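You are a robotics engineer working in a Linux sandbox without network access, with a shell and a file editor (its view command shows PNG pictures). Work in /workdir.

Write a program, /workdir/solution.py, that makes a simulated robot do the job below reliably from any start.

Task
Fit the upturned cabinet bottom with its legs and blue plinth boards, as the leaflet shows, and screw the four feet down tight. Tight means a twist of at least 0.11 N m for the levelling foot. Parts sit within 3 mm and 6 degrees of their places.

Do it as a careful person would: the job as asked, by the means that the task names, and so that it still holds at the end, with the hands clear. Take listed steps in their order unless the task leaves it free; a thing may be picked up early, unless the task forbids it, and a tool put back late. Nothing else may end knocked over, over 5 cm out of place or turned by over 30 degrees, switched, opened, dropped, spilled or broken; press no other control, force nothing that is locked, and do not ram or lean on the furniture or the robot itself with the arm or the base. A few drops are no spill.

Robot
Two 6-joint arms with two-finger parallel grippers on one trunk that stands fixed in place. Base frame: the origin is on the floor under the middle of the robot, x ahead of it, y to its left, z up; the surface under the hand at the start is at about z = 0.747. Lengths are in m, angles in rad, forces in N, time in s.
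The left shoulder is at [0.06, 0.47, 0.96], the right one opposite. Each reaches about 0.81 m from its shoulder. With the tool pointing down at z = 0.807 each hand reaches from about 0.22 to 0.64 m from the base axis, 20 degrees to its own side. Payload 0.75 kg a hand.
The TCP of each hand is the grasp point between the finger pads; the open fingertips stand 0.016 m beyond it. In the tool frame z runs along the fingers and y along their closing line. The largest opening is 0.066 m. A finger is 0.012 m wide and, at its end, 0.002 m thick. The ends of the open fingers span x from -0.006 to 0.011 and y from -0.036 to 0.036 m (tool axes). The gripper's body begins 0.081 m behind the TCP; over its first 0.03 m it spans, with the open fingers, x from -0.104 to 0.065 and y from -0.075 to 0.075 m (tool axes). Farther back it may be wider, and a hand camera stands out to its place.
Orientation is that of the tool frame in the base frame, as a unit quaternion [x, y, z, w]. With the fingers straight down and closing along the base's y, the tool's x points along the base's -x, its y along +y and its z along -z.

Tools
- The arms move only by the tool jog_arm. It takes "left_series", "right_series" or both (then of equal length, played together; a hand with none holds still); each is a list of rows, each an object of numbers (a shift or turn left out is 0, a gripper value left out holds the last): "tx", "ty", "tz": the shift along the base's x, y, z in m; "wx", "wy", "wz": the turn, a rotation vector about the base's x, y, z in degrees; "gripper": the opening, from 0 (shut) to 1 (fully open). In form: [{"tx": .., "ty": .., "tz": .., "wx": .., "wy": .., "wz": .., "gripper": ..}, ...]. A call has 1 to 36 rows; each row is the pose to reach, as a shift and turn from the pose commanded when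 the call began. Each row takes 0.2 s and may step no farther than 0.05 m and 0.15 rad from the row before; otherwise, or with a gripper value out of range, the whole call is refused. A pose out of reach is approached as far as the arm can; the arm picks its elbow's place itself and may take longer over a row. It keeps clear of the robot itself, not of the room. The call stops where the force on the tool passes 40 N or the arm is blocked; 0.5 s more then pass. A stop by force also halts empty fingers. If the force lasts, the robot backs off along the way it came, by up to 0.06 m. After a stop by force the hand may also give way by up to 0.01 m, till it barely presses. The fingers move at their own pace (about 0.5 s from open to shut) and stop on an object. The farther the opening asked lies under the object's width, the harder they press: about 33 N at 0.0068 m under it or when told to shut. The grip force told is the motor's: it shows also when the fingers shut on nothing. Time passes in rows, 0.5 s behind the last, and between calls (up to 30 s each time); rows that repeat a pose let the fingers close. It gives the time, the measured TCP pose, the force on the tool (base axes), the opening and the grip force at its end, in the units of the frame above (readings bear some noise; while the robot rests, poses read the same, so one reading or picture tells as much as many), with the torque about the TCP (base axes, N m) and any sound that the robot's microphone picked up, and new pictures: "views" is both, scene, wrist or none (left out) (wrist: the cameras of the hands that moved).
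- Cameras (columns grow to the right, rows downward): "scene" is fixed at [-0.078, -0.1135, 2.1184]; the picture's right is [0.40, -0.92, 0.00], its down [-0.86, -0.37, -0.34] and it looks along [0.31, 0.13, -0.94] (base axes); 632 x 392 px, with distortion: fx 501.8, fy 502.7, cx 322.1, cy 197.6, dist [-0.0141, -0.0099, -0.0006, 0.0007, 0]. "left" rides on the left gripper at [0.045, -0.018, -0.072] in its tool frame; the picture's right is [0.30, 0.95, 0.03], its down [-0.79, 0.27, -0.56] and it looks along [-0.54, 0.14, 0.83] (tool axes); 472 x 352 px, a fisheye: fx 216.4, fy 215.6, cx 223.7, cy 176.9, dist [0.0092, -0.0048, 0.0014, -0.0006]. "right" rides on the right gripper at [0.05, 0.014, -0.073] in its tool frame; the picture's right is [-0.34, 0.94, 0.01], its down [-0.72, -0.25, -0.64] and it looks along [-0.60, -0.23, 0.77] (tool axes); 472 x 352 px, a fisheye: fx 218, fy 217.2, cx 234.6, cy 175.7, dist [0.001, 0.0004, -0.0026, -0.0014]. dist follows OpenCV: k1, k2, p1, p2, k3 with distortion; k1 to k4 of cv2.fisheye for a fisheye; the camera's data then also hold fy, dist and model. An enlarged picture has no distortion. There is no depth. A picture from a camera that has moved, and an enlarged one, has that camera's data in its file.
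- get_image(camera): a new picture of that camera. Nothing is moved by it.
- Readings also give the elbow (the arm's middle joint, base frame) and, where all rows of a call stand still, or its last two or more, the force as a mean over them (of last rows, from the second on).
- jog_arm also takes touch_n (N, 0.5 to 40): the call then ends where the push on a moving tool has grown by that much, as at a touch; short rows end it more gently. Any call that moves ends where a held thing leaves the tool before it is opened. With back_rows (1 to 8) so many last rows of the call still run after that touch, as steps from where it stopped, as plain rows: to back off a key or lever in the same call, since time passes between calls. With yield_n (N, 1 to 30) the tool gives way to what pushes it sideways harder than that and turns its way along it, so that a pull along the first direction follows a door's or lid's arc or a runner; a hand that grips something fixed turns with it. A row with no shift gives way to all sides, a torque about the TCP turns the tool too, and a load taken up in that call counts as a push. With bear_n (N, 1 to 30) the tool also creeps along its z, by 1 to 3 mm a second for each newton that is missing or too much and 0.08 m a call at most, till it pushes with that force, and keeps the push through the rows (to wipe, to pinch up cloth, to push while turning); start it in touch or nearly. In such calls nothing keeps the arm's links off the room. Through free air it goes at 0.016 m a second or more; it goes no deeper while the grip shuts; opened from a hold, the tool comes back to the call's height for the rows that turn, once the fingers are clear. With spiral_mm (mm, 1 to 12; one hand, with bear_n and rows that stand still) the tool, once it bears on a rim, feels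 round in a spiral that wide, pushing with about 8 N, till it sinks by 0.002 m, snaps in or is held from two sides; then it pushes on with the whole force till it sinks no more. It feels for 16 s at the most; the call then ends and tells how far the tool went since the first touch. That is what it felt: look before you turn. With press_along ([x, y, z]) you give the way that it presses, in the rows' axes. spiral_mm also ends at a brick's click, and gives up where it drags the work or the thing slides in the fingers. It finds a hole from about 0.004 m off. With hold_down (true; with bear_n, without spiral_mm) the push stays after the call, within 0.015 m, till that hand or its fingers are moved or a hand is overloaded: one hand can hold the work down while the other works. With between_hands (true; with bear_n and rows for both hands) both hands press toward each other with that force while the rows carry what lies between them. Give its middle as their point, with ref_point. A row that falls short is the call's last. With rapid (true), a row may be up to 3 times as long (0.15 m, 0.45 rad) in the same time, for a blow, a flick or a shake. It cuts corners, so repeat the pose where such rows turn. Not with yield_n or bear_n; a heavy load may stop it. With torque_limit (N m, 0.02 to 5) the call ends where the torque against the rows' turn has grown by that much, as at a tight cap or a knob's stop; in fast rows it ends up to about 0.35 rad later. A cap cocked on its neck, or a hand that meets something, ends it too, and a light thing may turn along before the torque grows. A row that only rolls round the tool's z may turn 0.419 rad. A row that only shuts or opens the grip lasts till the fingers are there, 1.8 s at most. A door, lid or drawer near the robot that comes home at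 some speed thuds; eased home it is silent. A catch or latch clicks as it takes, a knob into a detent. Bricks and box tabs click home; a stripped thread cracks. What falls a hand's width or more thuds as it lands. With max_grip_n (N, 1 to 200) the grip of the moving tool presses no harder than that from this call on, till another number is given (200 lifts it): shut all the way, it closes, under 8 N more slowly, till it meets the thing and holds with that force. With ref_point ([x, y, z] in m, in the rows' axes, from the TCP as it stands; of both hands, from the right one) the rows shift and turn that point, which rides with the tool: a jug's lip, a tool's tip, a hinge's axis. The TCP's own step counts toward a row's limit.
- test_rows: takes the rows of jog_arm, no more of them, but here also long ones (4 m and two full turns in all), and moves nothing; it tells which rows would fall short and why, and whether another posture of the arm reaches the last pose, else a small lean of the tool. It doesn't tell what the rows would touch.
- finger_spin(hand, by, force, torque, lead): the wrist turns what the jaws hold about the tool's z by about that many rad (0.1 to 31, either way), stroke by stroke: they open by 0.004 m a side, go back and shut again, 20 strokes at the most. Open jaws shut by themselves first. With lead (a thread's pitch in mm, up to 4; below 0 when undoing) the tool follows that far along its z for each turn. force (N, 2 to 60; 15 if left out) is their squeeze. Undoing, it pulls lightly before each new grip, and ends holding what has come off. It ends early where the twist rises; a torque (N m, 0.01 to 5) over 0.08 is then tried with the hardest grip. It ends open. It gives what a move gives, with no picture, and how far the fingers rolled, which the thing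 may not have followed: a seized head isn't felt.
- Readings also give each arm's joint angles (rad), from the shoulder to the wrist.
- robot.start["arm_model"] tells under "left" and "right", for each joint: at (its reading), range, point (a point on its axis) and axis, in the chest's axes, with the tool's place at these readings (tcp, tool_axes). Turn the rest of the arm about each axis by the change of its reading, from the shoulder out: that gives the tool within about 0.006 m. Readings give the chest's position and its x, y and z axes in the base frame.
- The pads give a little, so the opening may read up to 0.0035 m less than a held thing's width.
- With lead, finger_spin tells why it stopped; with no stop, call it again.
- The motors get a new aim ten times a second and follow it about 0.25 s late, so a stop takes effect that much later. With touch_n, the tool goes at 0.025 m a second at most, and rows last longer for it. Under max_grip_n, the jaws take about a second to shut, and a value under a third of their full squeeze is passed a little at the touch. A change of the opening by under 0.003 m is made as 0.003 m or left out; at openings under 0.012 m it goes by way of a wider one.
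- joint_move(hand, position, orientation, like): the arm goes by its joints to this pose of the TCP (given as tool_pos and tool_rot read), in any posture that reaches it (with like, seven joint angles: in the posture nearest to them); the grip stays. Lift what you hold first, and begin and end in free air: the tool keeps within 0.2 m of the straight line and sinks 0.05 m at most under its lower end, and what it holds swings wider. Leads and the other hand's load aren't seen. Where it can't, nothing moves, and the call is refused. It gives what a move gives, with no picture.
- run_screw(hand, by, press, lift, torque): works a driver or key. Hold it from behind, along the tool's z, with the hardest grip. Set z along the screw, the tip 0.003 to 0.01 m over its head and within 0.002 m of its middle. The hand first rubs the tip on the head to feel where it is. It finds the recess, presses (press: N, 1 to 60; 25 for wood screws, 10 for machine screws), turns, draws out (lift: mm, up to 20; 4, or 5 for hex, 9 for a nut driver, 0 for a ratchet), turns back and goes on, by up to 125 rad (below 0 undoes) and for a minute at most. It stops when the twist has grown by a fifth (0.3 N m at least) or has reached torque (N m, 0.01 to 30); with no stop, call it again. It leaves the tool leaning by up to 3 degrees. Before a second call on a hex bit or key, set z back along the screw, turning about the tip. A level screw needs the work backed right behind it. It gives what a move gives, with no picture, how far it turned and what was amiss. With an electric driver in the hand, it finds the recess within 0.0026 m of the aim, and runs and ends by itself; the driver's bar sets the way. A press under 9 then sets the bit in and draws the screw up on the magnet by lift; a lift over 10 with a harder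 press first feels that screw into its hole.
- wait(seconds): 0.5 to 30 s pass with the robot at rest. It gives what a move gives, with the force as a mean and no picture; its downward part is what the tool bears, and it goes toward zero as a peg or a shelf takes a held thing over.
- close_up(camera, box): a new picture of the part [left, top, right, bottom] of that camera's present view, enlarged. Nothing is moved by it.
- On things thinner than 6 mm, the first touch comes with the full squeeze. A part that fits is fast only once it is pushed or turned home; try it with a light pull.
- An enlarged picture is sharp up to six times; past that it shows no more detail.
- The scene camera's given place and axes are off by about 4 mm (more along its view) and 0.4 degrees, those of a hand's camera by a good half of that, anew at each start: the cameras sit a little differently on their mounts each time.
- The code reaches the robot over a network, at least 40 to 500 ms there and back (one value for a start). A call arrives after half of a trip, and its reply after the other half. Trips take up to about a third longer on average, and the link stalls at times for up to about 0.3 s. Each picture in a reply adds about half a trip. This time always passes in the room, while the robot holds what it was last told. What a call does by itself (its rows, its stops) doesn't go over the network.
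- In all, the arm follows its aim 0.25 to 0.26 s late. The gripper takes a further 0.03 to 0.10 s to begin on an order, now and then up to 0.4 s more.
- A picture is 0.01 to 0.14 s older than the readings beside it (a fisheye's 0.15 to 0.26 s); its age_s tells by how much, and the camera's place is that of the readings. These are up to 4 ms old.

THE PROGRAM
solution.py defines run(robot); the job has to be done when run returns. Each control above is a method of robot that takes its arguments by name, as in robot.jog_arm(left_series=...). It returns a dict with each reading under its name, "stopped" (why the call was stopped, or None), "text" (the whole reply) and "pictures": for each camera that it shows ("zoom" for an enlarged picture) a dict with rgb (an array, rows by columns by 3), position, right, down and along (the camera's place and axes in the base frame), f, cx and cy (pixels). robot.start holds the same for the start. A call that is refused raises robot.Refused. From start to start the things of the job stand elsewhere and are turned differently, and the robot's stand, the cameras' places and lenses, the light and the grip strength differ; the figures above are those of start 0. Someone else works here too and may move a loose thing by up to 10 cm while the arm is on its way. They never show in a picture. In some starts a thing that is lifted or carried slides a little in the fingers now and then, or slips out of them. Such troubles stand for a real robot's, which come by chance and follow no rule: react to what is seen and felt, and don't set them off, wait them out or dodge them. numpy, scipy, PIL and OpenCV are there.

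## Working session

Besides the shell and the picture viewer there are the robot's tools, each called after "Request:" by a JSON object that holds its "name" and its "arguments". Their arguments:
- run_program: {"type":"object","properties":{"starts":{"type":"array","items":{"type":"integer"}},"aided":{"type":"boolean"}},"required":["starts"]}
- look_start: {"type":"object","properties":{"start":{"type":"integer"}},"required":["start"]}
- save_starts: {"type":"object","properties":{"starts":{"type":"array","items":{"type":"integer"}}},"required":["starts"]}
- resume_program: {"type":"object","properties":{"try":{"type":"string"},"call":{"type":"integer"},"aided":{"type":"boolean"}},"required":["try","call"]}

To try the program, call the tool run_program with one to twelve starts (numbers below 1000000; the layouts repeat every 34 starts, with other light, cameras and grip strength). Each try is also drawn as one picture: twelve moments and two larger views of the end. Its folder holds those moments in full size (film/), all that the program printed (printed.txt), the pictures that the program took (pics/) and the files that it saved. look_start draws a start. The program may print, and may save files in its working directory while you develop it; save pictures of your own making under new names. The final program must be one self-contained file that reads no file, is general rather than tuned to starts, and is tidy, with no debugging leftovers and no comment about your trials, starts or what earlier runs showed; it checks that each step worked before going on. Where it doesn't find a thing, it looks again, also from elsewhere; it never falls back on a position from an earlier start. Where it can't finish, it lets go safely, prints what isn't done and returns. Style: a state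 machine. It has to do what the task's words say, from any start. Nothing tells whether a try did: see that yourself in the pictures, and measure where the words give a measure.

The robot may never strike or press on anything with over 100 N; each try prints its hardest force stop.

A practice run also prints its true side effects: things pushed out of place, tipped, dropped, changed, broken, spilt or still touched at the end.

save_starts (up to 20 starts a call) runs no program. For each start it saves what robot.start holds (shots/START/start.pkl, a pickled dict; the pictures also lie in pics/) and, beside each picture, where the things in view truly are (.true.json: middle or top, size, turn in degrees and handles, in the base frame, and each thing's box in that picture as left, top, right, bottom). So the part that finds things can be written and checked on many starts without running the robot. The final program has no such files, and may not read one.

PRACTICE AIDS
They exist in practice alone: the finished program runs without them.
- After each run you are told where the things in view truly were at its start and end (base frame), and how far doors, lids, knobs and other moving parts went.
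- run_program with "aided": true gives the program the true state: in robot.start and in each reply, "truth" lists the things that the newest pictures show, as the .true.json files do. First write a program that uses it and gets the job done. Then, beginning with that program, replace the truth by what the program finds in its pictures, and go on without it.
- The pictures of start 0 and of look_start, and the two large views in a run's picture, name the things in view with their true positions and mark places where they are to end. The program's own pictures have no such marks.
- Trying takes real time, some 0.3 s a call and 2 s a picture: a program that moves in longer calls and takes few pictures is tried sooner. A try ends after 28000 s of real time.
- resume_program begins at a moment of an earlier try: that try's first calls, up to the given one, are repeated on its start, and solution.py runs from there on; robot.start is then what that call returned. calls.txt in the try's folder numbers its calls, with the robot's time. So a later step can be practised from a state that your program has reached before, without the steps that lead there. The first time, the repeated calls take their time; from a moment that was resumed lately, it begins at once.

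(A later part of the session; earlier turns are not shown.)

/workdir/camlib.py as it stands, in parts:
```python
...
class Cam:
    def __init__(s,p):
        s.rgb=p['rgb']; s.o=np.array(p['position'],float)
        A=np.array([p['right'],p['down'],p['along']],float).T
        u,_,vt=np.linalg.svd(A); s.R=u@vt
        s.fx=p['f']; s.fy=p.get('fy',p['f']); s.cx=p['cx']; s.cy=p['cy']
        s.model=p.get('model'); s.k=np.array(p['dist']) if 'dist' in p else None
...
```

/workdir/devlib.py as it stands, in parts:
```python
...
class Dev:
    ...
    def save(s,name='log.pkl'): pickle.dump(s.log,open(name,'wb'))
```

View /workdir/tmp/g17.png

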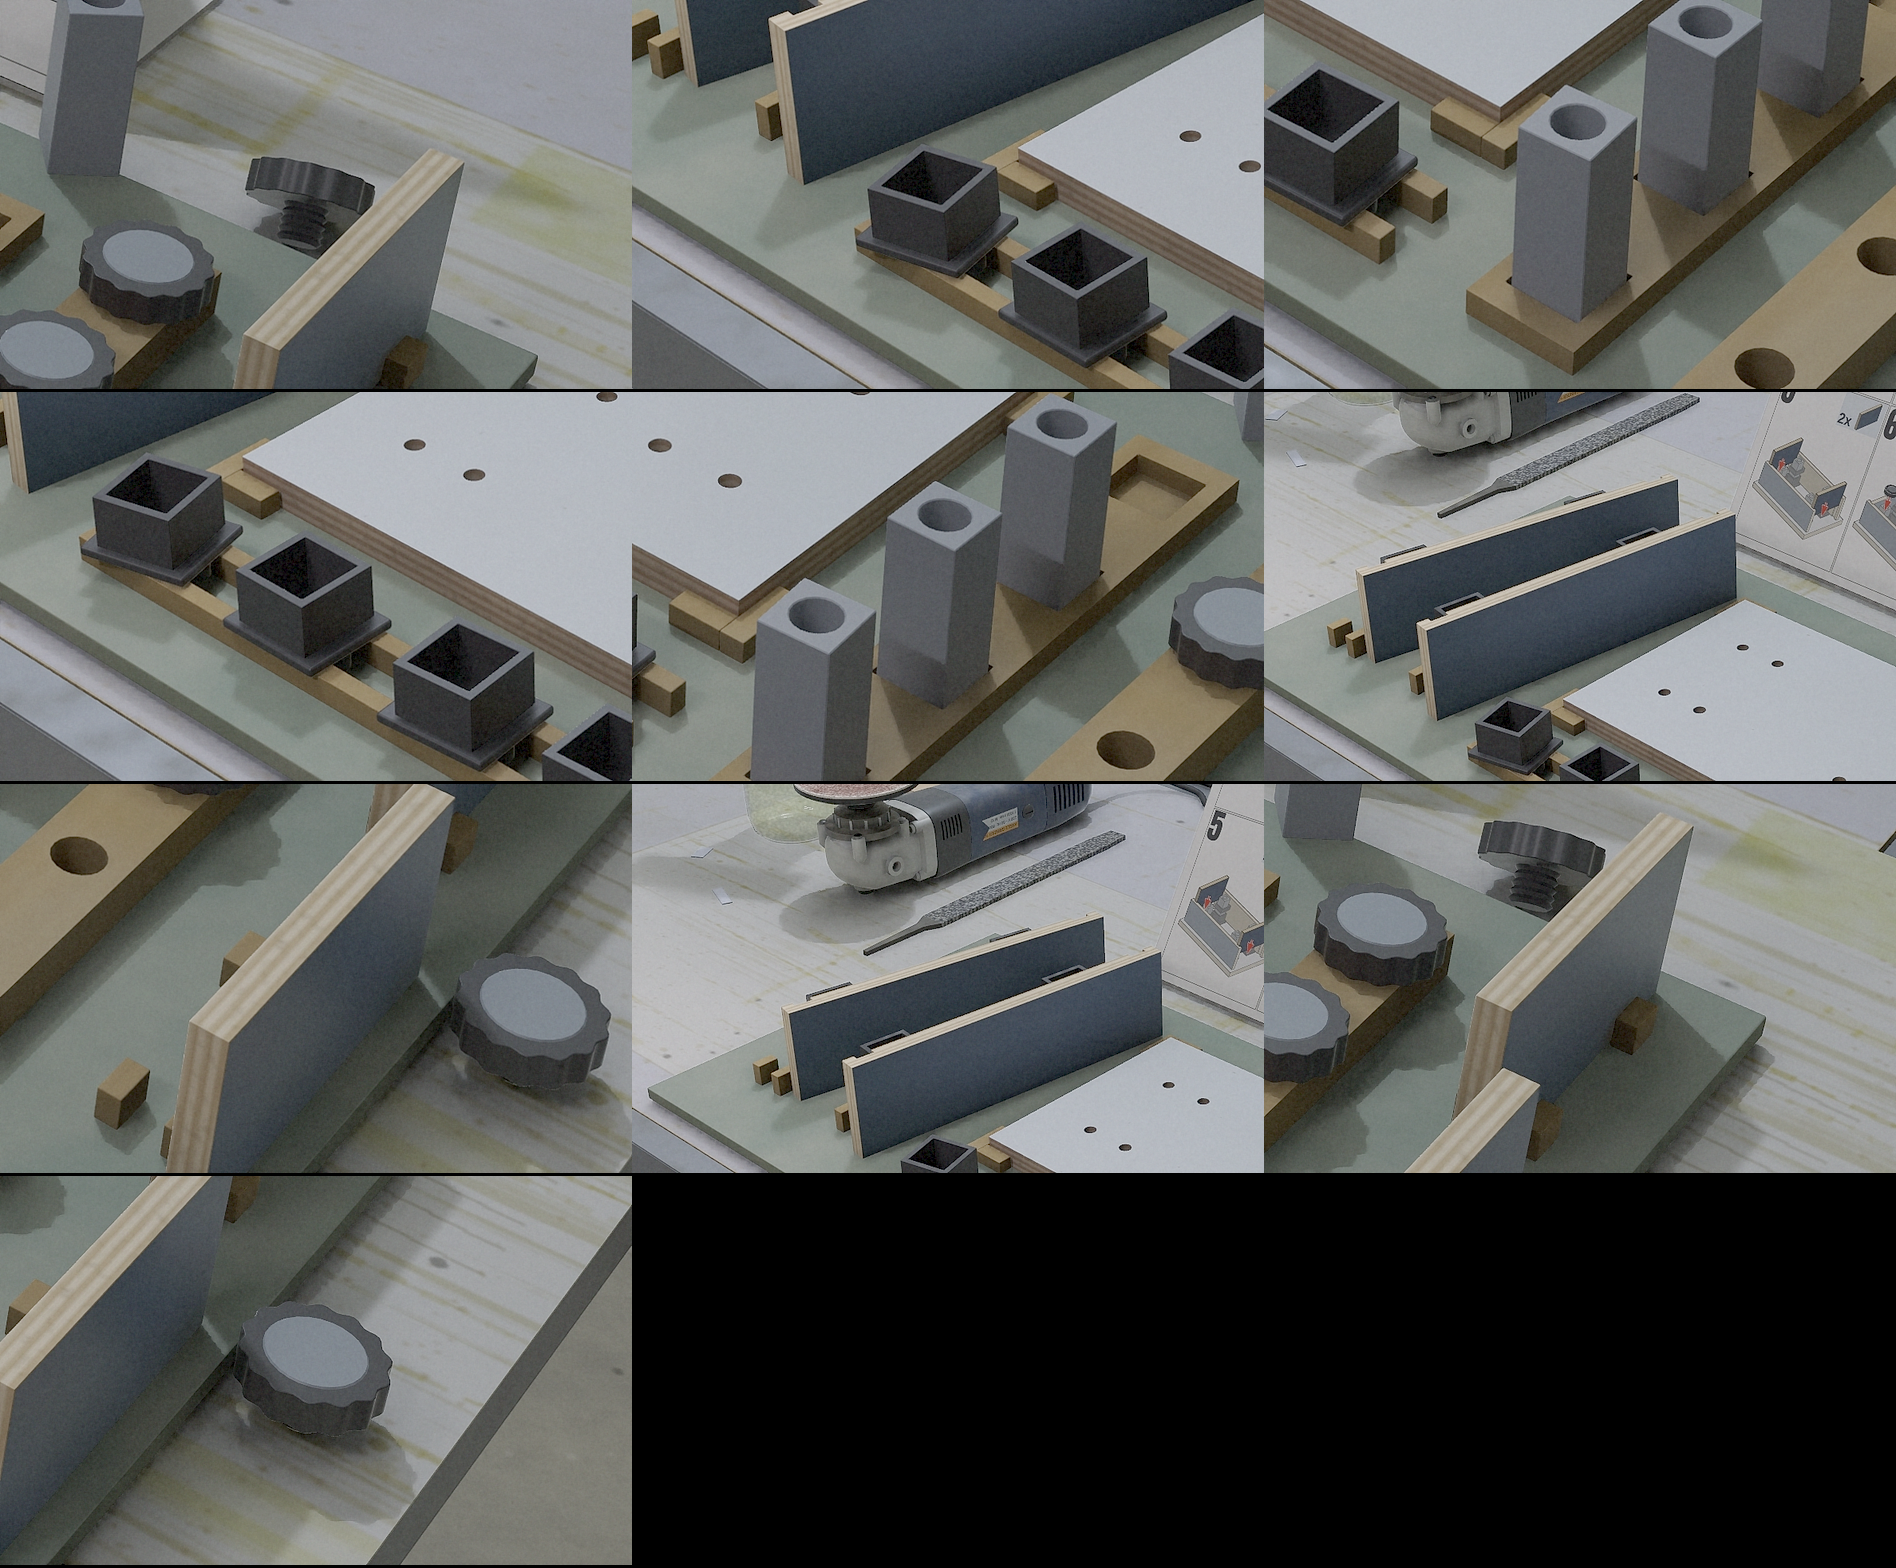

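View /workdir/tmp/g20.png

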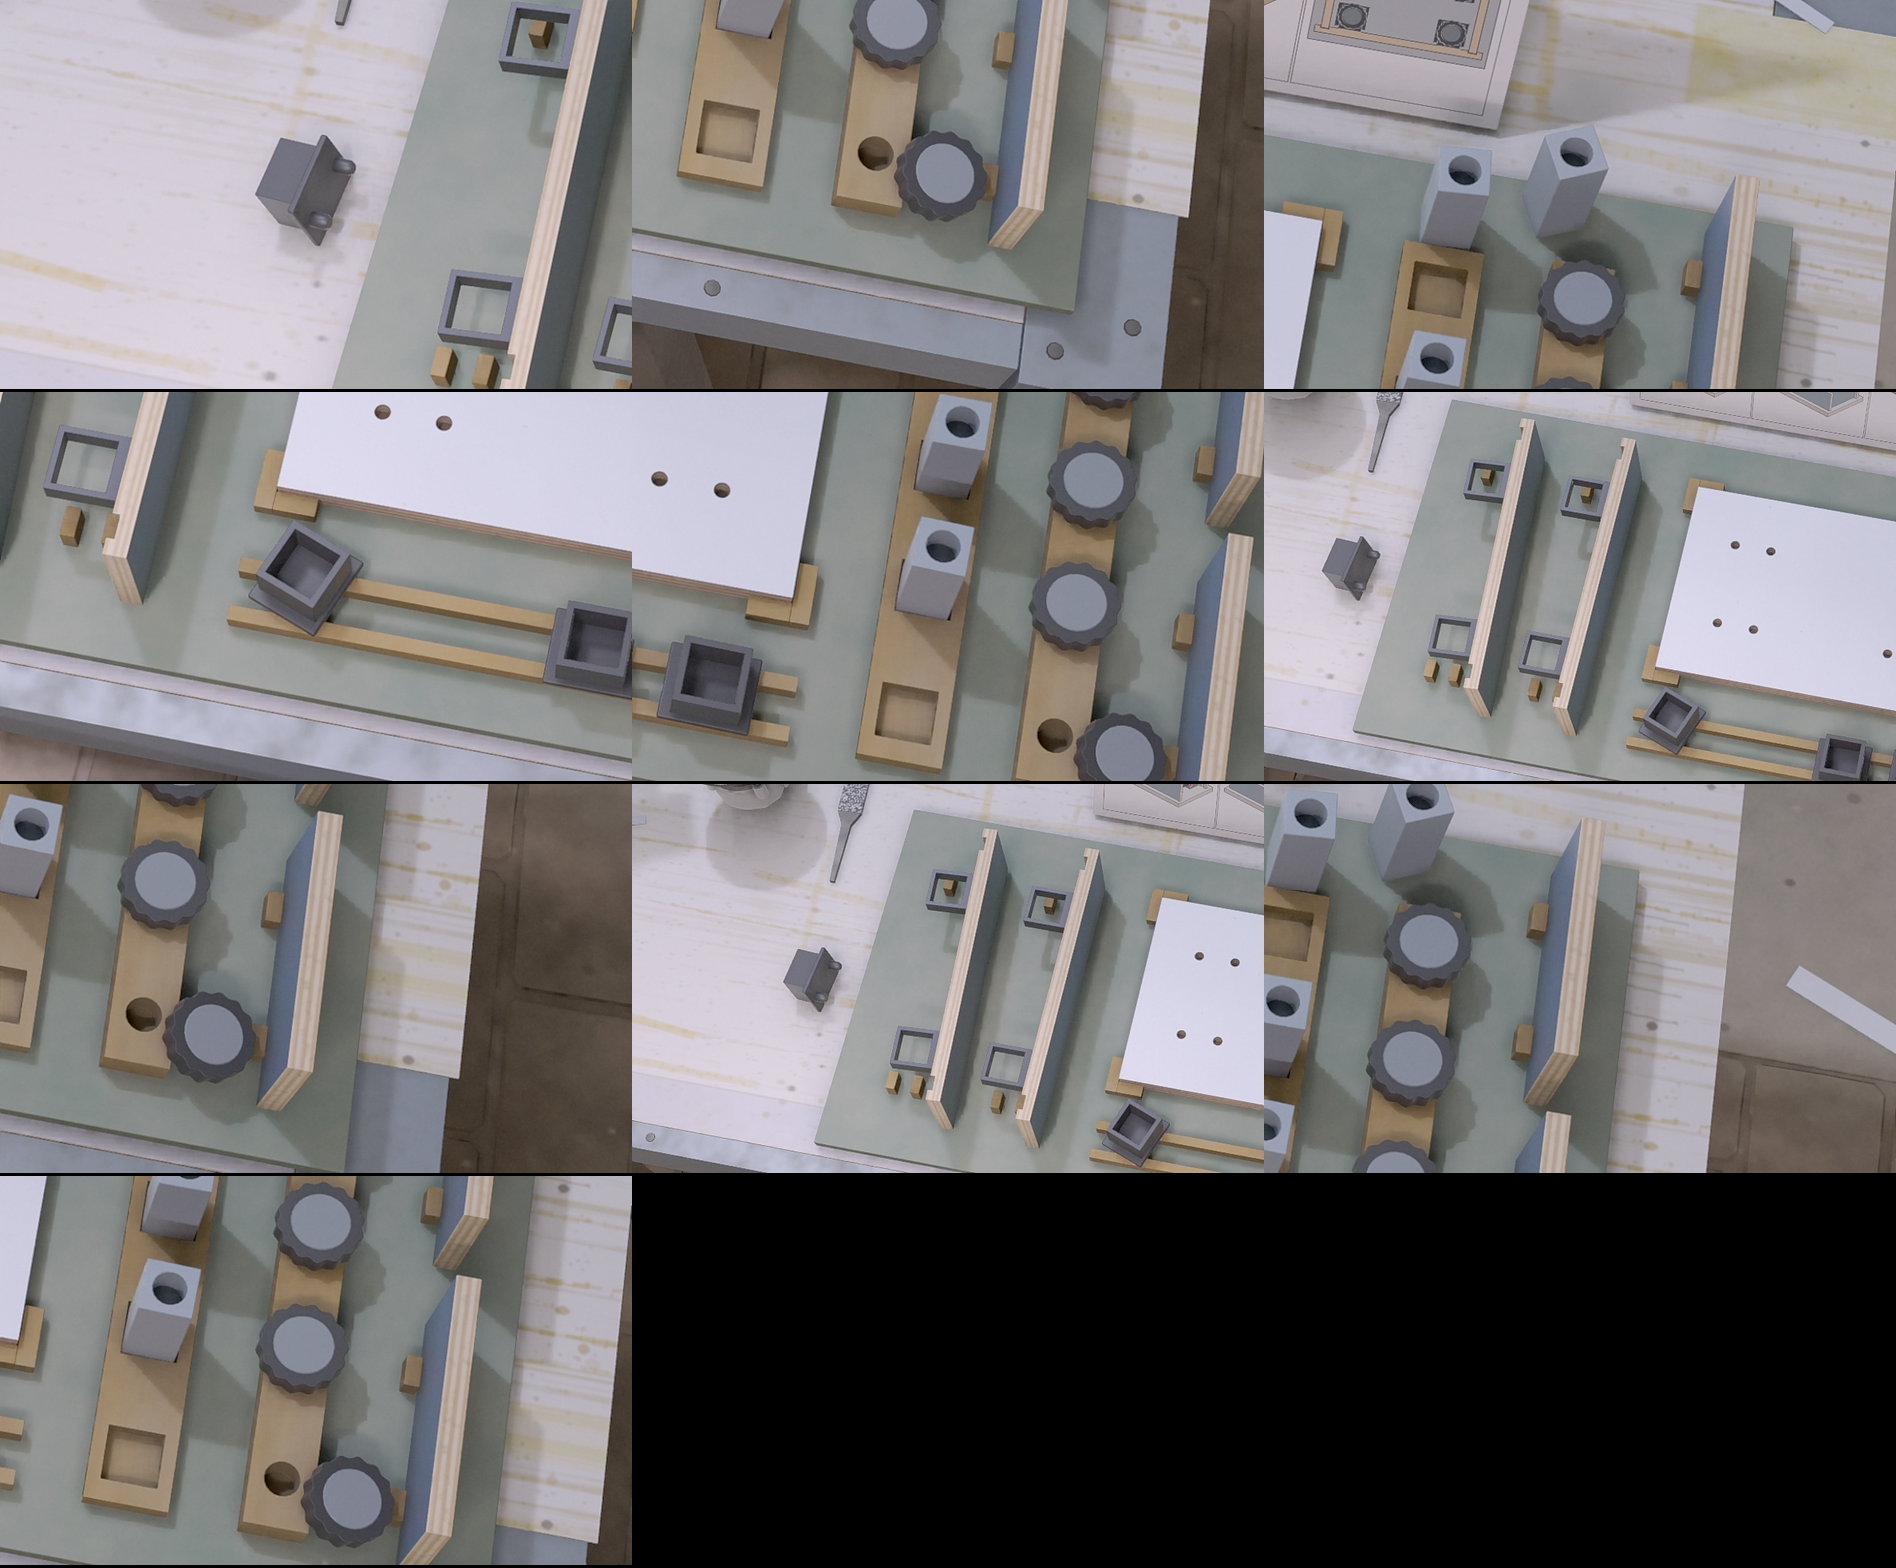

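```bash
mkdir -p /workdir/src; cd /workdir; cat > src/a_geom.py <<'E'
import itertools

import cv2
import numpy as np
from scipy.optimize import least_squares
from scipy.spatial.transform import Rotation

MM = 1e-3
DEG = np.pi / 180
X, Y, Z = np.eye(3)


# ---------------------------------------------------------------- geometry

def rot(vector):
    return Rotation.from_rotvec(vector).as_matrix()


def rotvec(matrix):
    return Rotation.from_matrix(matrix).as_rotvec()


def norm(v):
    return np.linalg.norm(v, axis=-1)


def unit(v):
    return v / (norm(v)[..., None] + 1e-12)


def pose(R=np.eye(3), t=(0, 0, 0)):
    """Rigid transform(s) as 4 x 4 matrices."""
    R, t = np.asarray(R, float), np.asarray(t, float)
    T = np.zeros(np.broadcast_shapes(R.shape[:-2], t.shape[:-1]) + (4, 4))
    T[..., :3, :3], T[..., :3, 3], T[..., 3, 3] = R, t, 1
    return T


def shift(t):
    return pose(t=t)


def turn(vector):
    return pose(rot(vector))


def inv(T):
    R = np.swapaxes(T[..., :3, :3], -1, -2)
    return pose(R, -(R @ T[..., :3, 3:])[..., 0])


def apply(T, points):
    return points @ np.swapaxes(T[..., :3, :3], -1, -2) + T[..., None, :3, 3]


def at(T, point):
    return T[..., :3, :3] @ np.asarray(point, float) + T[..., :3, 3]


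def nudge(T, step, pivot=None):
    """T shifted by step[:3] and turned by step[3:] about the pivot (world axes)."""
    step = np.asarray(step, float)
    pivot = T[..., :3, 3] if pivot is None else pivot
    Q = rot(step[..., 3:])
    arm = (Q @ (T[..., :3, 3] - pivot)[..., None])[..., 0]
    return pose(Q @ T[..., :3, :3], pivot + arm + step[..., :3])


def gap(A, B, pivot=None):
    """The step for which nudge(A, step, pivot) is B."""
    pivot = A[:3, 3] if pivot is None else pivot
    D = B @ inv(A)
    return np.r_[at(D, pivot) - pivot, rotvec(D[:3, :3])]


def skew(v):
    return np.cross(np.eye(3), v)


def angle_between(a, b):
    return np.arccos(np.clip((unit(a) * unit(b)).sum(-1), -1, 1))


def align(a, b):
    """The smallest rotation vector that turns direction a into b."""
    return unit(np.cross(a, b)) * angle_between(a, b)


def heading(v):
    return np.arctan2(v[..., 1], v[..., 0])


def wrap(angle, period=2 * np.pi):
    return (angle + period / 2) % period - period / 2


class Solids:
    """Boxes and upright cylinders, each given by a pose and half sizes."""

    def __init__(self, T=(), half=(), is_round=()):
        self.T = np.reshape(np.asarray(T, float), (-1, 4, 4))
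        self.half = np.reshape(np.asarray(half, float), (-1, 3))
        self.is_round = np.asarray(is_round, bool)

    @staticmethod
    def box(low, high, is_round=False):
        low, high = np.asarray(low, float), np.asarray(high, float)
        return Solids(shift((low + high) / 2), abs(high - low) / 2, [is_round])

    def __add__(self, other):
        return Solids(np.r_[self.T, other.T], np.r_[self.half, other.half],
                      np.r_[self.is_round, other.is_round])

    def __len__(self):
        return len(self.half)

    def moved(self, T):
        return Solids(T @ self.T, self.half, self.is_round)

    def scaled(self, k):
        return Solids(pose(self.T[:, :3, :3], self.T[:, :3, 3] * k), self.half * k, self.is_round)

    def near(self, point, radius):
        keep = self.distances(np.reshape(point, (1, 3)))[:, 0] < radius
        return Solids(self.T[keep], self.half[keep], self.is_round[keep])

    def distances(self, points):
        """Signed distance of every point from every solid."""
        p = apply(inv(self.T), points)
        d = abs(p) - self.half[:, None]
        r = self.is_round
        d[r, :, 0] = np.hypot(p[r, :, 0], p[r, :, 1]) - self.half[r, :1]
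        d[r, :, 1] = -1
        return norm(np.maximum(d, 0)) + np.minimum(d.max(-1), 0)

    def distance(self, points):
        if not len(self):
            return np.ones(points.shape[:-1])
        return self.distances(points.reshape(-1, 3)).min(0).reshape(points.shape[:-1])

    def hide(self, eye, points, slack=0.25 * MM):
        """Which of the points lie behind a solid, as seen from the eye."""
        if not len(self):
            return np.zeros(len(points), bool)
        back = inv(self.T)
        e = apply(back, eye[None])
        d = apply(back, points) - e
        d[abs(d) < 1e-9] = 1e-9
        h = np.maximum(self.half[:, None] - slack, 1e-5)
        a, b = (-h - e) / d, (h - e) / d
        enter, leave = np.minimum(a, b), np.maximum(a, b)
        r = self.is_round
        if r.any():
            dd = (d[r, :, :2] ** 2).sum(-1)
            mid = -(d[r, :, :2] * e[r, :, :2]).sum(-1) / dd
            disc = mid ** 2 - ((e[r, :, :2] ** 2).sum(-1) - h[r, :, 0] ** 2) / dd
            root = np.where(disc > 0, np.sqrt(abs(disc)), -1)
            enter[r, :, :2], leave[r, :, :2] = (mid - root)[..., None], (mid + root)[..., None]
        enter, leave = enter.max(-1), leave.min(-1)
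        return ((enter < leave) & (leave > 0) & (enter < 1)).any(0)
E
cat > tmp/shape0.py <<'E'
class Shape:
    """A rigid model in millimetres: solids, points on its edges and points on its faces."""

    def __init__(self):
        self.solids = Solids()
        self.edges = []
        self.faces = []

    def line(self, a, b, n1, n2, pitch=2.5, smooth=False):
        a, b = np.array(a, float), np.array(b, float)
        n = max(2, int(self.count(norm(b - a) / pitch)))
        for f in (np.arange(n) + 0.5) / n:
            self.edges.append(np.r_[a + f * (b - a), unit(b - a), n1, n2, smooth])
E
python3 - <<'E'
import pickle,glob,numpy as np
for s in (20,30,17):
    L=pickle.load(open(glob.glob(f'/workdir/runs/*_start{s}/log.pkl')[-1],'rb'))
    print(s,[t['size'] for n,t,k,r in L if n=='close_up' and 'long' in t['name']][:1])
from PIL import Image
L=pickle.load(open('/workdir/runs/007_start30/log.pkl','rb'))
ims=[r['pictures']['zoom']['rgb'] for n,t,k,r in L if n=='close_up']
L=pickle.load(open('/workdir/runs/007_start20/log.pkl','rb'))
im2=[r['pictures']['zoom']['rgb'] for n,t,k,r in L if n=='close_up']
g=lambda im:Image.fromarray((255*(im/255.)**.6).astype(np.uint8))
W=Image.new('RGB',(1500,500))
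W.paste(g(ims[0][145:245,266:366]).resize((500,500),Image.BICUBIC),(0,0))
W.paste(g(im2[0][128:253,245:370]).resize((500,500),Image.BICUBIC),(500,0))
W.paste(g(im2[4][40:165,395:520]).resize((500,500),Image.BICUBIC),(1000,0))
W.save('/workdir/tmp/m.png')
E
```

```text
20 [[0.24, 0.05, 0.066]]
30 [[0.235, 0.049, 0.065]]
17 [[0.235, 0.049, 0.065]]
```

View /workdir/tmp/m.png

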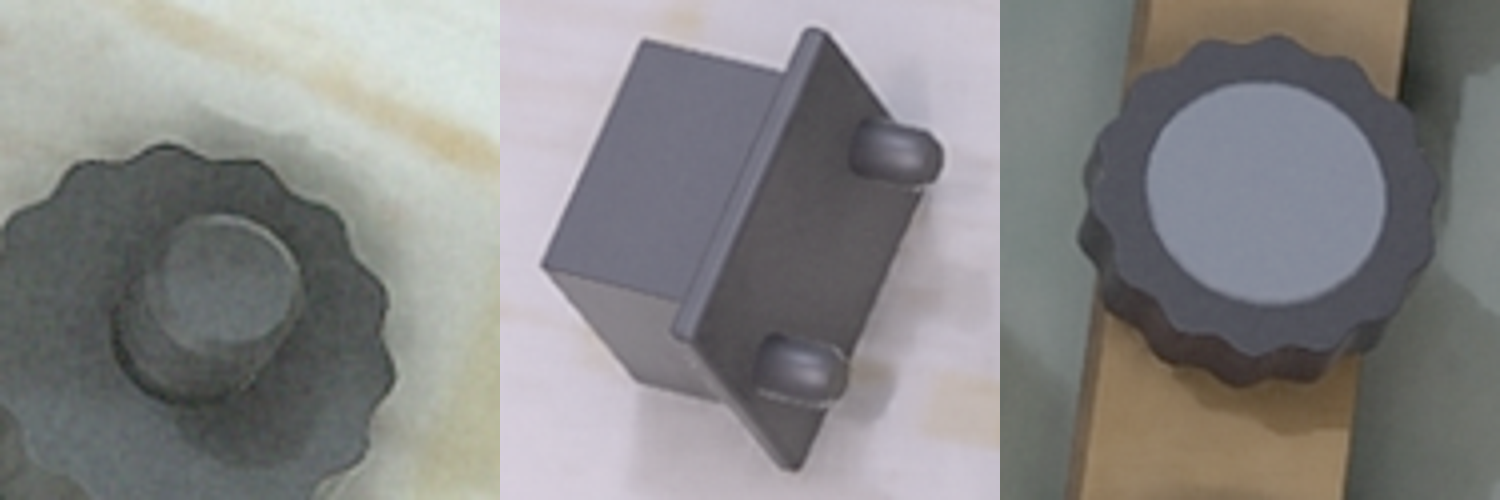

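```bash
cd /workdir; python3 - <<'E'
s=open('src/a_geom.py').read()
s=s.replace("def hide(self, eye, points, slack=0.25 * MM):","def hide(self, eye, points):").replace("h = np.maximum(self.half[:, None] - slack, 1e-5)","h = self.half[:, None]")
open('src/a_geom.py','w').write(s)
E
cat > src/b_shapes.py <<'E'


# ---------------------------------------------------------------- models of the kit

DARK, GREY, BLUE, PLY, WHITE, ANY = range(6)

# The kit's proportions in millimetres. Its true size is measured at run time.
DIM = dict(
    panel_x=124.2, panel_y=81.6, panel_z=11.5, leg_x=69.2, leg_y=35.1, dowel_x=14.8, hole_r=3.7,
    flange_x=21.3, flange_y=18.5, flange_z=2.7, cup=15.5, cup_in=12.4, cup_z=24.0, floor_z=4.6,
    dowel_r=3.2, dowel_z=9.3,
    leg=12.0, leg_z=64.7, bore_r=7.6,
    foot_r=19.2, lobe=0.7, foot_z=9.2, disc_r=13.0, stem_r=7.0, stem_z=14.8,
    long_x=117.5, board=5.55, board_z=64.7, groove_x=105.0, groove=6.2, groove_y=1.8,
    collar_y=27.0, collar=16.5, collar_in=13.0, collar_low=46.0, collar_high=53.0,
    short_x=60.6)
LOBES = 14


class Shape:
    """A rigid model: its solids, points along its edges and points on its faces.

    An edge row holds point, tangent, the normals of the two faces and whether it
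    only shows as an outline. A face row holds point, normal and material."""

    def __init__(self, solids=Solids(), edges=np.zeros((0, 13)), faces=np.zeros((0, 7))):
        self.solids, self.edges, self.faces = solids, edges, faces

    def __add__(self, other):
        return Shape(self.solids + other.solids, np.r_[self.edges, other.edges],
                     np.r_[self.faces, other.faces])

    def moved(self, T):
        edges, faces = self.edges.copy(), self.faces.copy()
        for rows, count in ((edges, 4), (faces, 2)):
            for i in range(count):
                rows[:, 3 * i:3 * i + 3] = rows[:, 3 * i:3 * i + 3] @ T[:3, :3].T
            rows[:, :3] += T[:3, 3]
        return Shape(self.solids.moved(T), edges, faces)

    def scaled(self, k):
        edges, faces = self.edges.copy(), self.faces.copy()
        edges[:, :3] *= k
        faces[:, :3] *= k
        return Shape(self.solids.scaled(k), edges, faces)

    def fused(self):
        """Without the edges and faces that vanish where the solids meet."""
        p, a, b = self.edges[:, :3], self.edges[:, 6:9], self.edges[:, 9:12]
        filled = [self.solids.distance(p + 0.2 * (i * a + j * b)) < 0
                  for i, j in ((1, 1), (1, -1), (-1, 1))]
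        square = abs(a).max(1) * abs(b).max(1) - abs((a * b).sum(1)) > 0.999
        keep = ~square | ~np.any(filled, 0)
        free = self.solids.distance(self.faces[:, :3] + 0.3 * self.faces[:, 3:6]) > 0
        return Shape(self.solids, self.edges[keep], self.faces[free])

    @property
    def middle(self):
        return (self.faces[:, :3].min(0) + self.faces[:, :3].max(0)) / 2

    @property
    def points(self):
        return np.r_[self.edges[:, :3], self.faces[:, :3]]


def rows_of(*columns):
    count = len(columns[0])
    return np.hstack([np.broadcast_to(np.asarray(c, float), (count, np.shape(c)[-1] if np.ndim(c) else 1))
                      for c in columns])


def spaced(a, b, pitch):
    n = max(1, round(abs(b - a) / pitch))
    return a + (b - a) * (np.arange(n) + 0.5) / n


def block(low, high, paint, pitch=2.3):
    """A box; paint gives one material, or those of its -x, +x, -y, +y, -z and +z faces."""
    ends = np.sort([low, high], 0).T
    paint = np.broadcast_to(paint, 6)
    axes = np.eye(3)
    edges, faces = [], []
    for i, j, k in ((0, 1, 2), (1, 2, 0), (2, 0, 1)):
        for a, b in itertools.product((0, 1), repeat=2):
            p = np.outer(spaced(*ends[i], pitch), axes[i]) + ends[j, a] * axes[j] + ends[k, b] * axes[k]
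            edges.append(rows_of(p, axes[i], (2 * a - 1) * axes[j], (2 * b - 1) * axes[k], 0))
        for a in (0, 1):
            p = np.array([ends[i, a] * axes[i] + u * axes[j] + v * axes[k]
                          for u in spaced(*ends[j], 2.4 * pitch) for v in spaced(*ends[k], 2.4 * pitch)])
            faces.append(rows_of(p, (2 * a - 1) * axes[i], paint[2 * i + a]))
    return Shape(Solids.box(low, high), np.vstack(edges), np.vstack(faces))


def frame(centre, outer, inner, z0, z1, paint):
    """Four walls round a square opening."""
    walls = Shape()
    for s in (-1, 1):
        walls += block((s * inner, -outer, z0), (s * outer, outer, z1), paint)
        walls += block((-inner, s * inner, z0), (inner, s * outer, z1), paint)
    return walls.moved(shift(centre))


def outline(radius, count):
    """Points, tangents and outward normals of a closed curve round the z axis."""
    a = (np.arange(count) + 0.5) * 2 * np.pi / count

    def curve(t):
        return np.c_[np.cos(t), np.sin(t), 0 * t] * np.reshape(radius(t) if callable(radius) else radius, (-1, 1))
    tangent = unit(curve(a + 1e-4) - curve(a - 1e-4))
    return curve(a), tangent, np.cross(tangent, Z)


def circle(radius, z, count=24):
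    """The edge of a hole or of a patch in a face that looks up."""
    p, tangent, _ = outline(radius, count)
    return Shape(edges=rows_of(p + z * Z, tangent, Z, Z, 0))


def patch(radii, z, normal, paint):
    p = np.vstack([outline(r, max(3, round(1.3 * r)))[0] for r in radii])
    return Shape(faces=rows_of(p + z * Z, normal, paint))


def drum(radius, core, z0, z1, count, rims):
    """The dark side of a cylinder, with a rim at the ends named in rims (-1, 1)."""
    p, tangent, normal = outline(radius, count)
    edges = [rows_of(p + (z1 if s > 0 else z0) * Z, tangent, normal, s * Z, 0) for s in rims]
    before, after = unit(normal + np.roll(normal, 1, 0)), unit(normal + np.roll(normal, -1, 0))
    edges += [rows_of(p + z * Z, Z, before, after, 1) for z in spaced(z0, z1, 2.3)]
    faces = [rows_of(p[::3] + z * Z, normal[::3], DARK) for z in spaced(z0, z1, 6)]
    return Shape(Solids.box((-core, -core, z0), (core, core, z1), True), np.vstack(edges), np.vstack(faces))


def build_shapes(d):
    """All parts in millimetres, each with its origin on the face that it sits on."""
    panel = block((-d['panel_x'], -d['panel_y'], -d['panel_z']), (d['panel_x'], d['panel_y'], 0),
                  [ANY] * 5 + [WHITE], 4)
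    panel.edges = panel.edges[panel.edges[:, 2] > -0.01]
    for i, j, k in itertools.product((-1, 1), repeat=3):
        panel += circle(d['hole_r'], 0, 16).moved(shift((i * d['leg_x'] + k * d['dowel_x'], j * d['leg_y'], 0)))

    socket = block((-d['flange_x'], -d['flange_y'], 0), (d['flange_x'], d['flange_y'], d['flange_z']), DARK)
    socket = (socket + frame((0, 0, 0), d['cup'], d['cup_in'], d['flange_z'], d['cup_z'], DARK)).fused()
    for s in (-1, 1):
        dowel = drum(d['dowel_r'], d['dowel_r'], -d['dowel_z'] + 2, 0, 18, ())
        socket += (dowel + patch([1], -d['dowel_z'], -Z, DARK)).moved(shift(s * d['dowel_x'] * X))

    leg = block((-d['leg'], -d['leg'], 0), (d['leg'], d['leg'], d['leg_z']), GREY)
    leg.faces = leg.faces[(leg.faces[:, 5] < 0.5) | (norm(leg.faces[:, :2]) > d['bore_r'] + 2)]
    leg += circle(d['bore_r'], d['leg_z'])

    foot = drum(lambda a: d['foot_r'] + d['lobe'] * np.cos(LOBES * a), d['foot_r'] - d['lobe'],
                0, d['foot_z'], 6 * LOBES, (-1, 1))
    foot += drum(d['stem_r'], d['stem_r'], -d['stem_z'], 0, 24, (-1,)) + circle(d['disc_r'], d['foot_z'], 40)
    foot += patch([3, 7, 11], d['foot_z'], Z, GREY) + patch([16], d['foot_z'], Z, DARK)
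    foot += patch([11, 16], 0, -Z, DARK) + patch([4], -d['stem_z'], -Z, DARK)

    t, top, paint = d['board'], d['board_z'], [PLY, PLY, BLUE, ANY, PLY, PLY]
    near, far = d['groove_x'] - d['groove'], d['groove_x'] + d['groove']
    long = block((-d['long_x'], -t, 0), (d['long_x'], d['groove_y'], top), paint, 4)
    for x0, x1 in ((-d['long_x'], -far), (-near, near), (far, d['long_x'])):
        long += block((x0, d['groove_y'], 0), (x1, t, top), paint, 4)
    for s in (-1, 1):
        x, y = s * d['leg_x'], d['collar_y']
        long += frame((x, y, 0), d['collar'], d['collar_in'], d['collar_low'], d['collar_high'], DARK)
        long += block((x - d['collar'], t, d['collar_low']), (x + d['collar'], y - d['collar'], d['collar_high']), DARK)

    short = block((-d['short_x'], -t, 0), (d['short_x'], t, top), [PLY, PLY, BLUE, BLUE, PLY, PLY], 3)
    return dict(panel=panel, socket=socket, leg=leg, foot=foot, long=long.fused(), short=short)
E
cat > src/c_vision.py <<'E'


# ---------------------------------------------------------------- pictures and model fitting

class View:
    """A picture with its camera. T is the camera's pose; blind masks what is of no use."""

    def __init__(self, picture):
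        self.rgb = picture['rgb']
        u, _, vt = np.linalg.svd(np.array([picture['right'], picture['down'], picture['along']], float).T)
        self.T = pose(u @ vt, picture['position'])
        self.focal = np.array([picture['f'], picture.get('fy', picture['f'])], float)
        self.centre = np.array([picture['cx'], picture['cy']], float)
        self.fisheye = picture.get('model') == 'fisheye'
        self.dist = picture.get('dist')
        self.size = np.array(self.rgb.shape[1::-1])
        self.tone = cv2.GaussianBlur(np.log(self.rgb.astype(np.float32) + 20), (0, 0), 0.7)
        self.blind = np.zeros(self.rgb.shape[:2], bool)
        self.fingers = Solids()

    @property
    def eye(self):
        return self.T[:3, 3]

    def _distort(self, xy):
        if self.dist is None:
            return xy
        r2 = (xy ** 2).sum(-1, keepdims=True)
        if self.fisheye:
            return xy * np.polyval(np.r_[self.dist[::-1], 1], r2)
        k1, k2, p1, p2, k3 = self.dist
        r2 = np.minimum(r2, 1.5)
        swapped = xy[..., ::-1]
        return (xy * np.polyval([k3, k2, k1, 1], r2) + 2 * xy * swapped * [p1, p2]
                + (r2 + 2 * xy ** 2) * [p2, p1])

    def project(self, points):
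        p = (points - self.eye) @ self.T[:3, :3]
        if self.fisheye:
            r = norm(p[..., :2]) + 1e-12
            xy = p[..., :2] * (np.minimum(np.arctan2(r, p[..., 2]), 1.7) / r)[..., None]
        else:
            xy = p[..., :2] / np.maximum(p[..., 2:], 1e-4)
        return self.centre + self.focal * self._distort(xy)

    def rays(self, uv):
        seen = (np.asarray(uv, float) - self.centre) / self.focal
        xy = seen
        for _ in range(6):
            xy = xy + seen - self._distort(xy)
        r = norm(xy)[..., None] + 1e-12
        d = (xy * np.sin(r) / r, np.cos(r)) if self.fisheye else (xy, np.ones_like(r))
        return unit(np.concatenate(d, -1)) @ self.T[:3, :3].T

    def on_level(self, uv, z):
        d = self.rays(uv)
        return self.eye + d * ((z - self.eye[2]) / np.minimum(d[..., 2], -1e-3))[..., None]

    def pixel_size(self, point):
        return norm(point - self.eye) / self.focal[0]

    def usable(self, uv, margin=2):
        inside = ((uv >= margin) & (uv <= self.size - 1 - margin)).all(-1)
        ij = np.clip(np.rint(uv), 0, self.size - 1).astype(int)
        return inside & ~self.blind[ij[..., 1], ij[..., 0]]

    def sample(self, image, uv):
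        grid = uv.reshape(len(uv), -1, 2).astype(np.float32)
        found = cv2.remap(image, grid, None, cv2.INTER_LINEAR, borderMode=cv2.BORDER_REPLICATE)
        return found.reshape(uv.shape[:-1] + image.shape[2:])


def seen_edges(shape, T, eye, others=Solids()):
    """Indices of the edge points that face the eye and that nothing hides."""
    e = shape.edges
    sight = unit(at(inv(T), eye) - e[:, :3])
    a, b = (sight * e[:, 6:9]).sum(1), (sight * e[:, 9:12]).sum(1)
    across = abs((sight * e[:, 3:6]).sum(1)) < 0.97
    index = np.flatnonzero(across & np.where(e[:, 12] > 0, a * b < 0, np.maximum(a, b) > 0.05))
    lifted = apply(T, e[index, :3] + 0.3 * MM * (e[index, 6:9] + e[index, 9:12]))
    return index[~(shape.solids.moved(T) + others).hide(eye, lifted)]


def seen_faces(shape, T, eye, others=Solids()):
    f = shape.faces
    index = np.flatnonzero((unit(at(inv(T), eye) - f[:, :3]) * f[:, 3:6]).sum(1) > 0.2)
    lifted = apply(T, f[index, :3] + 0.3 * MM * f[index, 3:6])
    return index[~(shape.solids.moved(T) + others).hide(eye, lifted)]


def edge_lines(view, edges, T):
    """World points, pixels and unit tangents in the picture of edge rows."""
    points = apply(T, edges[:, :3])
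    uv = view.project(points)
    ahead = view.project(points + 1e-4 * edges[:, 3:6] @ np.swapaxes(T[..., :3, :3], -1, -2))
    return points, uv, unit(ahead - uv)


def nearest_edges(view, uv, tangent, reach):
    """How far along its normal each point has an edge of the picture, and how clear that is."""
    normal = tangent[:, ::-1] * [-1, 1]
    count = int(np.ceil(reach)) + 2
    steps = np.arange(-count, count + 1)
    grid = (uv[:, None, None] + normal[:, None, None] * steps[:, None, None]
            + tangent[:, None, None] * np.array([-3, -1.5, 0, 1.5, 3])[:, None])
    tones = view.sample(view.tone, grid)
    across = norm((tones[:, 2:] - tones[:, :-2]).mean(2))
    along = norm(tones[:, 1:-1, 3] - tones[:, 1:-1, 1]) * 2 / 3
    clear = np.maximum(across - along, 0)
    clear = (clear ** 2 / (clear ** 2 + 0.06 ** 2))[:, 1:-1]
    left, mid, right = across[:, :-2], across[:, 1:-1], across[:, 2:]
    offset = steps[2:-2] + np.clip((right - left) / (2 * np.maximum(2 * mid - left - right, 1e-6)), -0.5, 0.5)
    clear = clear * (mid >= left) * (mid > right)
    best = (clear * (1 + mid) * np.exp(-(offset / reach) ** 2)).argmax(1)[:, None]
    return normal, np.take_along_axis(offset, best, 1)[:, 0], np.take_along_axis(clear, best, 1)[:, 0]


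class Fit:
    """A fitted pose with the share of its edges that the pictures bear out."""

    def __init__(self, T, score, count, information):
        self.T, self.score, self.count, self.information = T, score, count, information


def refine(shape, T, views, sigma, others=Solids(), reaches=(6, 4, 3, 2, 1.5, 1.5), prior=None):
    """Gauss-Newton fit of a shape's edges; sigma bounds the step from the prior pose."""
    prior = T if prior is None else prior
    stiffness = np.diag(np.asarray(sigma, float) ** -2)
    middle = shape.middle
    score, count, H = 0.0, 0, stiffness
    for step, reach in enumerate(reaches):
        if step % 3 == 0:
            seen = [shape.edges[seen_edges(shape, T, v.eye, others + v.fingers)] for v in views]
        pivot = at(T, middle)
        rows = []
        for view, edges in zip(views, seen):
            points, uv, tangent = edge_lines(view, edges, T)
            ok = view.usable(uv)
            if ok.sum() < 3:
                continue
            points, uv = points[ok], uv[ok]
            normal, offset, clear = nearest_edges(view, uv, tangent[ok], reach)
            slope = ((view.project(points[:, None] + 1e-5 * np.eye(3)) - uv[:, None]) * normal[:, None]).sum(2) / 1e-5
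            rows.append(np.c_[slope, np.cross(points - pivot, slope), offset, clear])
        if not rows:
            return Fit(T, 0.0, 0, stiffness)
        rows = np.vstack(rows)
        J, offset, clear = rows[:, :6], rows[:, 6], rows[:, 7]
        pull = stiffness @ gap(T, prior, pivot)
        delta = np.zeros(6)
        for width in (reach / 2, reach / 3, reach / 3):
            weight = clear / (1 + ((offset - J @ delta) / width) ** 2) ** 2 / (1 + width ** 2) / 4
            H = J.T @ (J * weight[:, None]) + stiffness
            delta = np.linalg.solve(H, J.T @ (weight * offset) + pull)
        T = nudge(T, delta, pivot)
        score, count = np.mean(clear * np.exp(-0.5 * (offset - J @ delta) ** 2)), len(rows)
    return Fit(T, score, count, H)
E
cat > dv.py <<'E'
import glob,pickle,os,sys,time
_src=''.join(open(f).read() for f in sorted(glob.glob('/workdir/src/[a-z]_*.py')))
open('/workdir/tmp/_all.py','w').write(_src)
exec(compile(_src,'/workdir/tmp/_all.py','exec'))
from PIL import Image
np.set_printoptions(precision=2,suppress=True,linewidth=200)
def load(p): return pickle.load(open(p,'rb'))
def lift(rgb,g=.6): return (255*(rgb/255.)**g).astype(np.uint8)
def overlay(view,items,z=2,others=Solids(),g=.6,crop=None):
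    im=cv2.resize(lift(view.rgb,g),None,fx=z,fy=z,interpolation=cv2.INTER_CUBIC)
    for it in items:
        sh,T=it[:2]; col=it[2] if len(it)>2 else (255,0,0)
        e=sh.edges[seen_edges(sh,T,view.eye,others+view.fingers)]
        uv=view.project(apply(T,e[:,:3]))
        for u,v in uv[view.usable(uv)]:
            cv2.circle(im,(int((u+.5)*z*4-2),int((v+.5)*z*4-2)),4,col,-1,cv2.LINE_AA,2)
    if crop is not None:
        u,v=view.project(crop[0]); r=crop[1]
        im=cv2.getRectSubPix(im,(2*r,2*r),(float((u+.5)*z),float((v+.5)*z)))
    return im
def sheet(ims,cols,path='/workdir/tmp/m.png',scale=1):
    w=max(i.shape[1] for i in ims);h=max(i.shape[0] for i in ims)
    W=Image.new('RGB',(w*cols,h*((len(ims)+cols-1)//cols)))
    for i,im in enumerate(ims): W.paste(Image.fromarray(im),((i%cols)*w,(i//cols)*h))
    if scale!=1: W=W.resize((int(W.width*scale),int(W.height*scale)),Image.LANCZOS)
    W.save(path)
KIND={'leg socket':'socket','square leg':'leg','levelling foot':'foot','long plinth board':'long','short plinth board':'short'}
E
cat > tmp/f1.py <<'E'
exec(open('/workdir/dv.py').read())
base=build_shapes(DIM)
L=load('runs/007_start20/log.pkl')
v=View([r['pictures']['zoom'] for n,t,k,r in L if n=='close_up'][4])
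c=np.array([395+1266.5/4-250,40+193/4])
a=np.arange(360)*DEG
r=np.arange(30,55,.25)
g=c+np.stack([np.cos(a),np.sin(a)],-1)[:,None]*r[None,:,None]*[1,.9]
t=v.sample(v.tone,g); d=norm(np.diff(t,axis=1)); e=r[20:-1][d[:,20:].argmax(1)]
print(e[180:360:3])
E
python3 tmp/f1.py
```

```text
[44.75 46.25 46.5  46.5  46.   45.75 46.   46.   44.75 44.   44.25 44.5  45.25 46.5  49.   46.   52.75 54.25 43.25 43.   43.5  44.75 45.5  45.75 44.75 44.75 42.5  42.   42.5  43.25 44.25 44.   44.25
 43.   42.   41.   40.5  41.5  42.5  43.   43.   42.25 41.75 54.25 48.5  46.5  42.25 42.5  42.   41.75 41.75 53.5  52.25 49.75 49.5  47.25 46.75 46.25 45.75 45.5 ]
```

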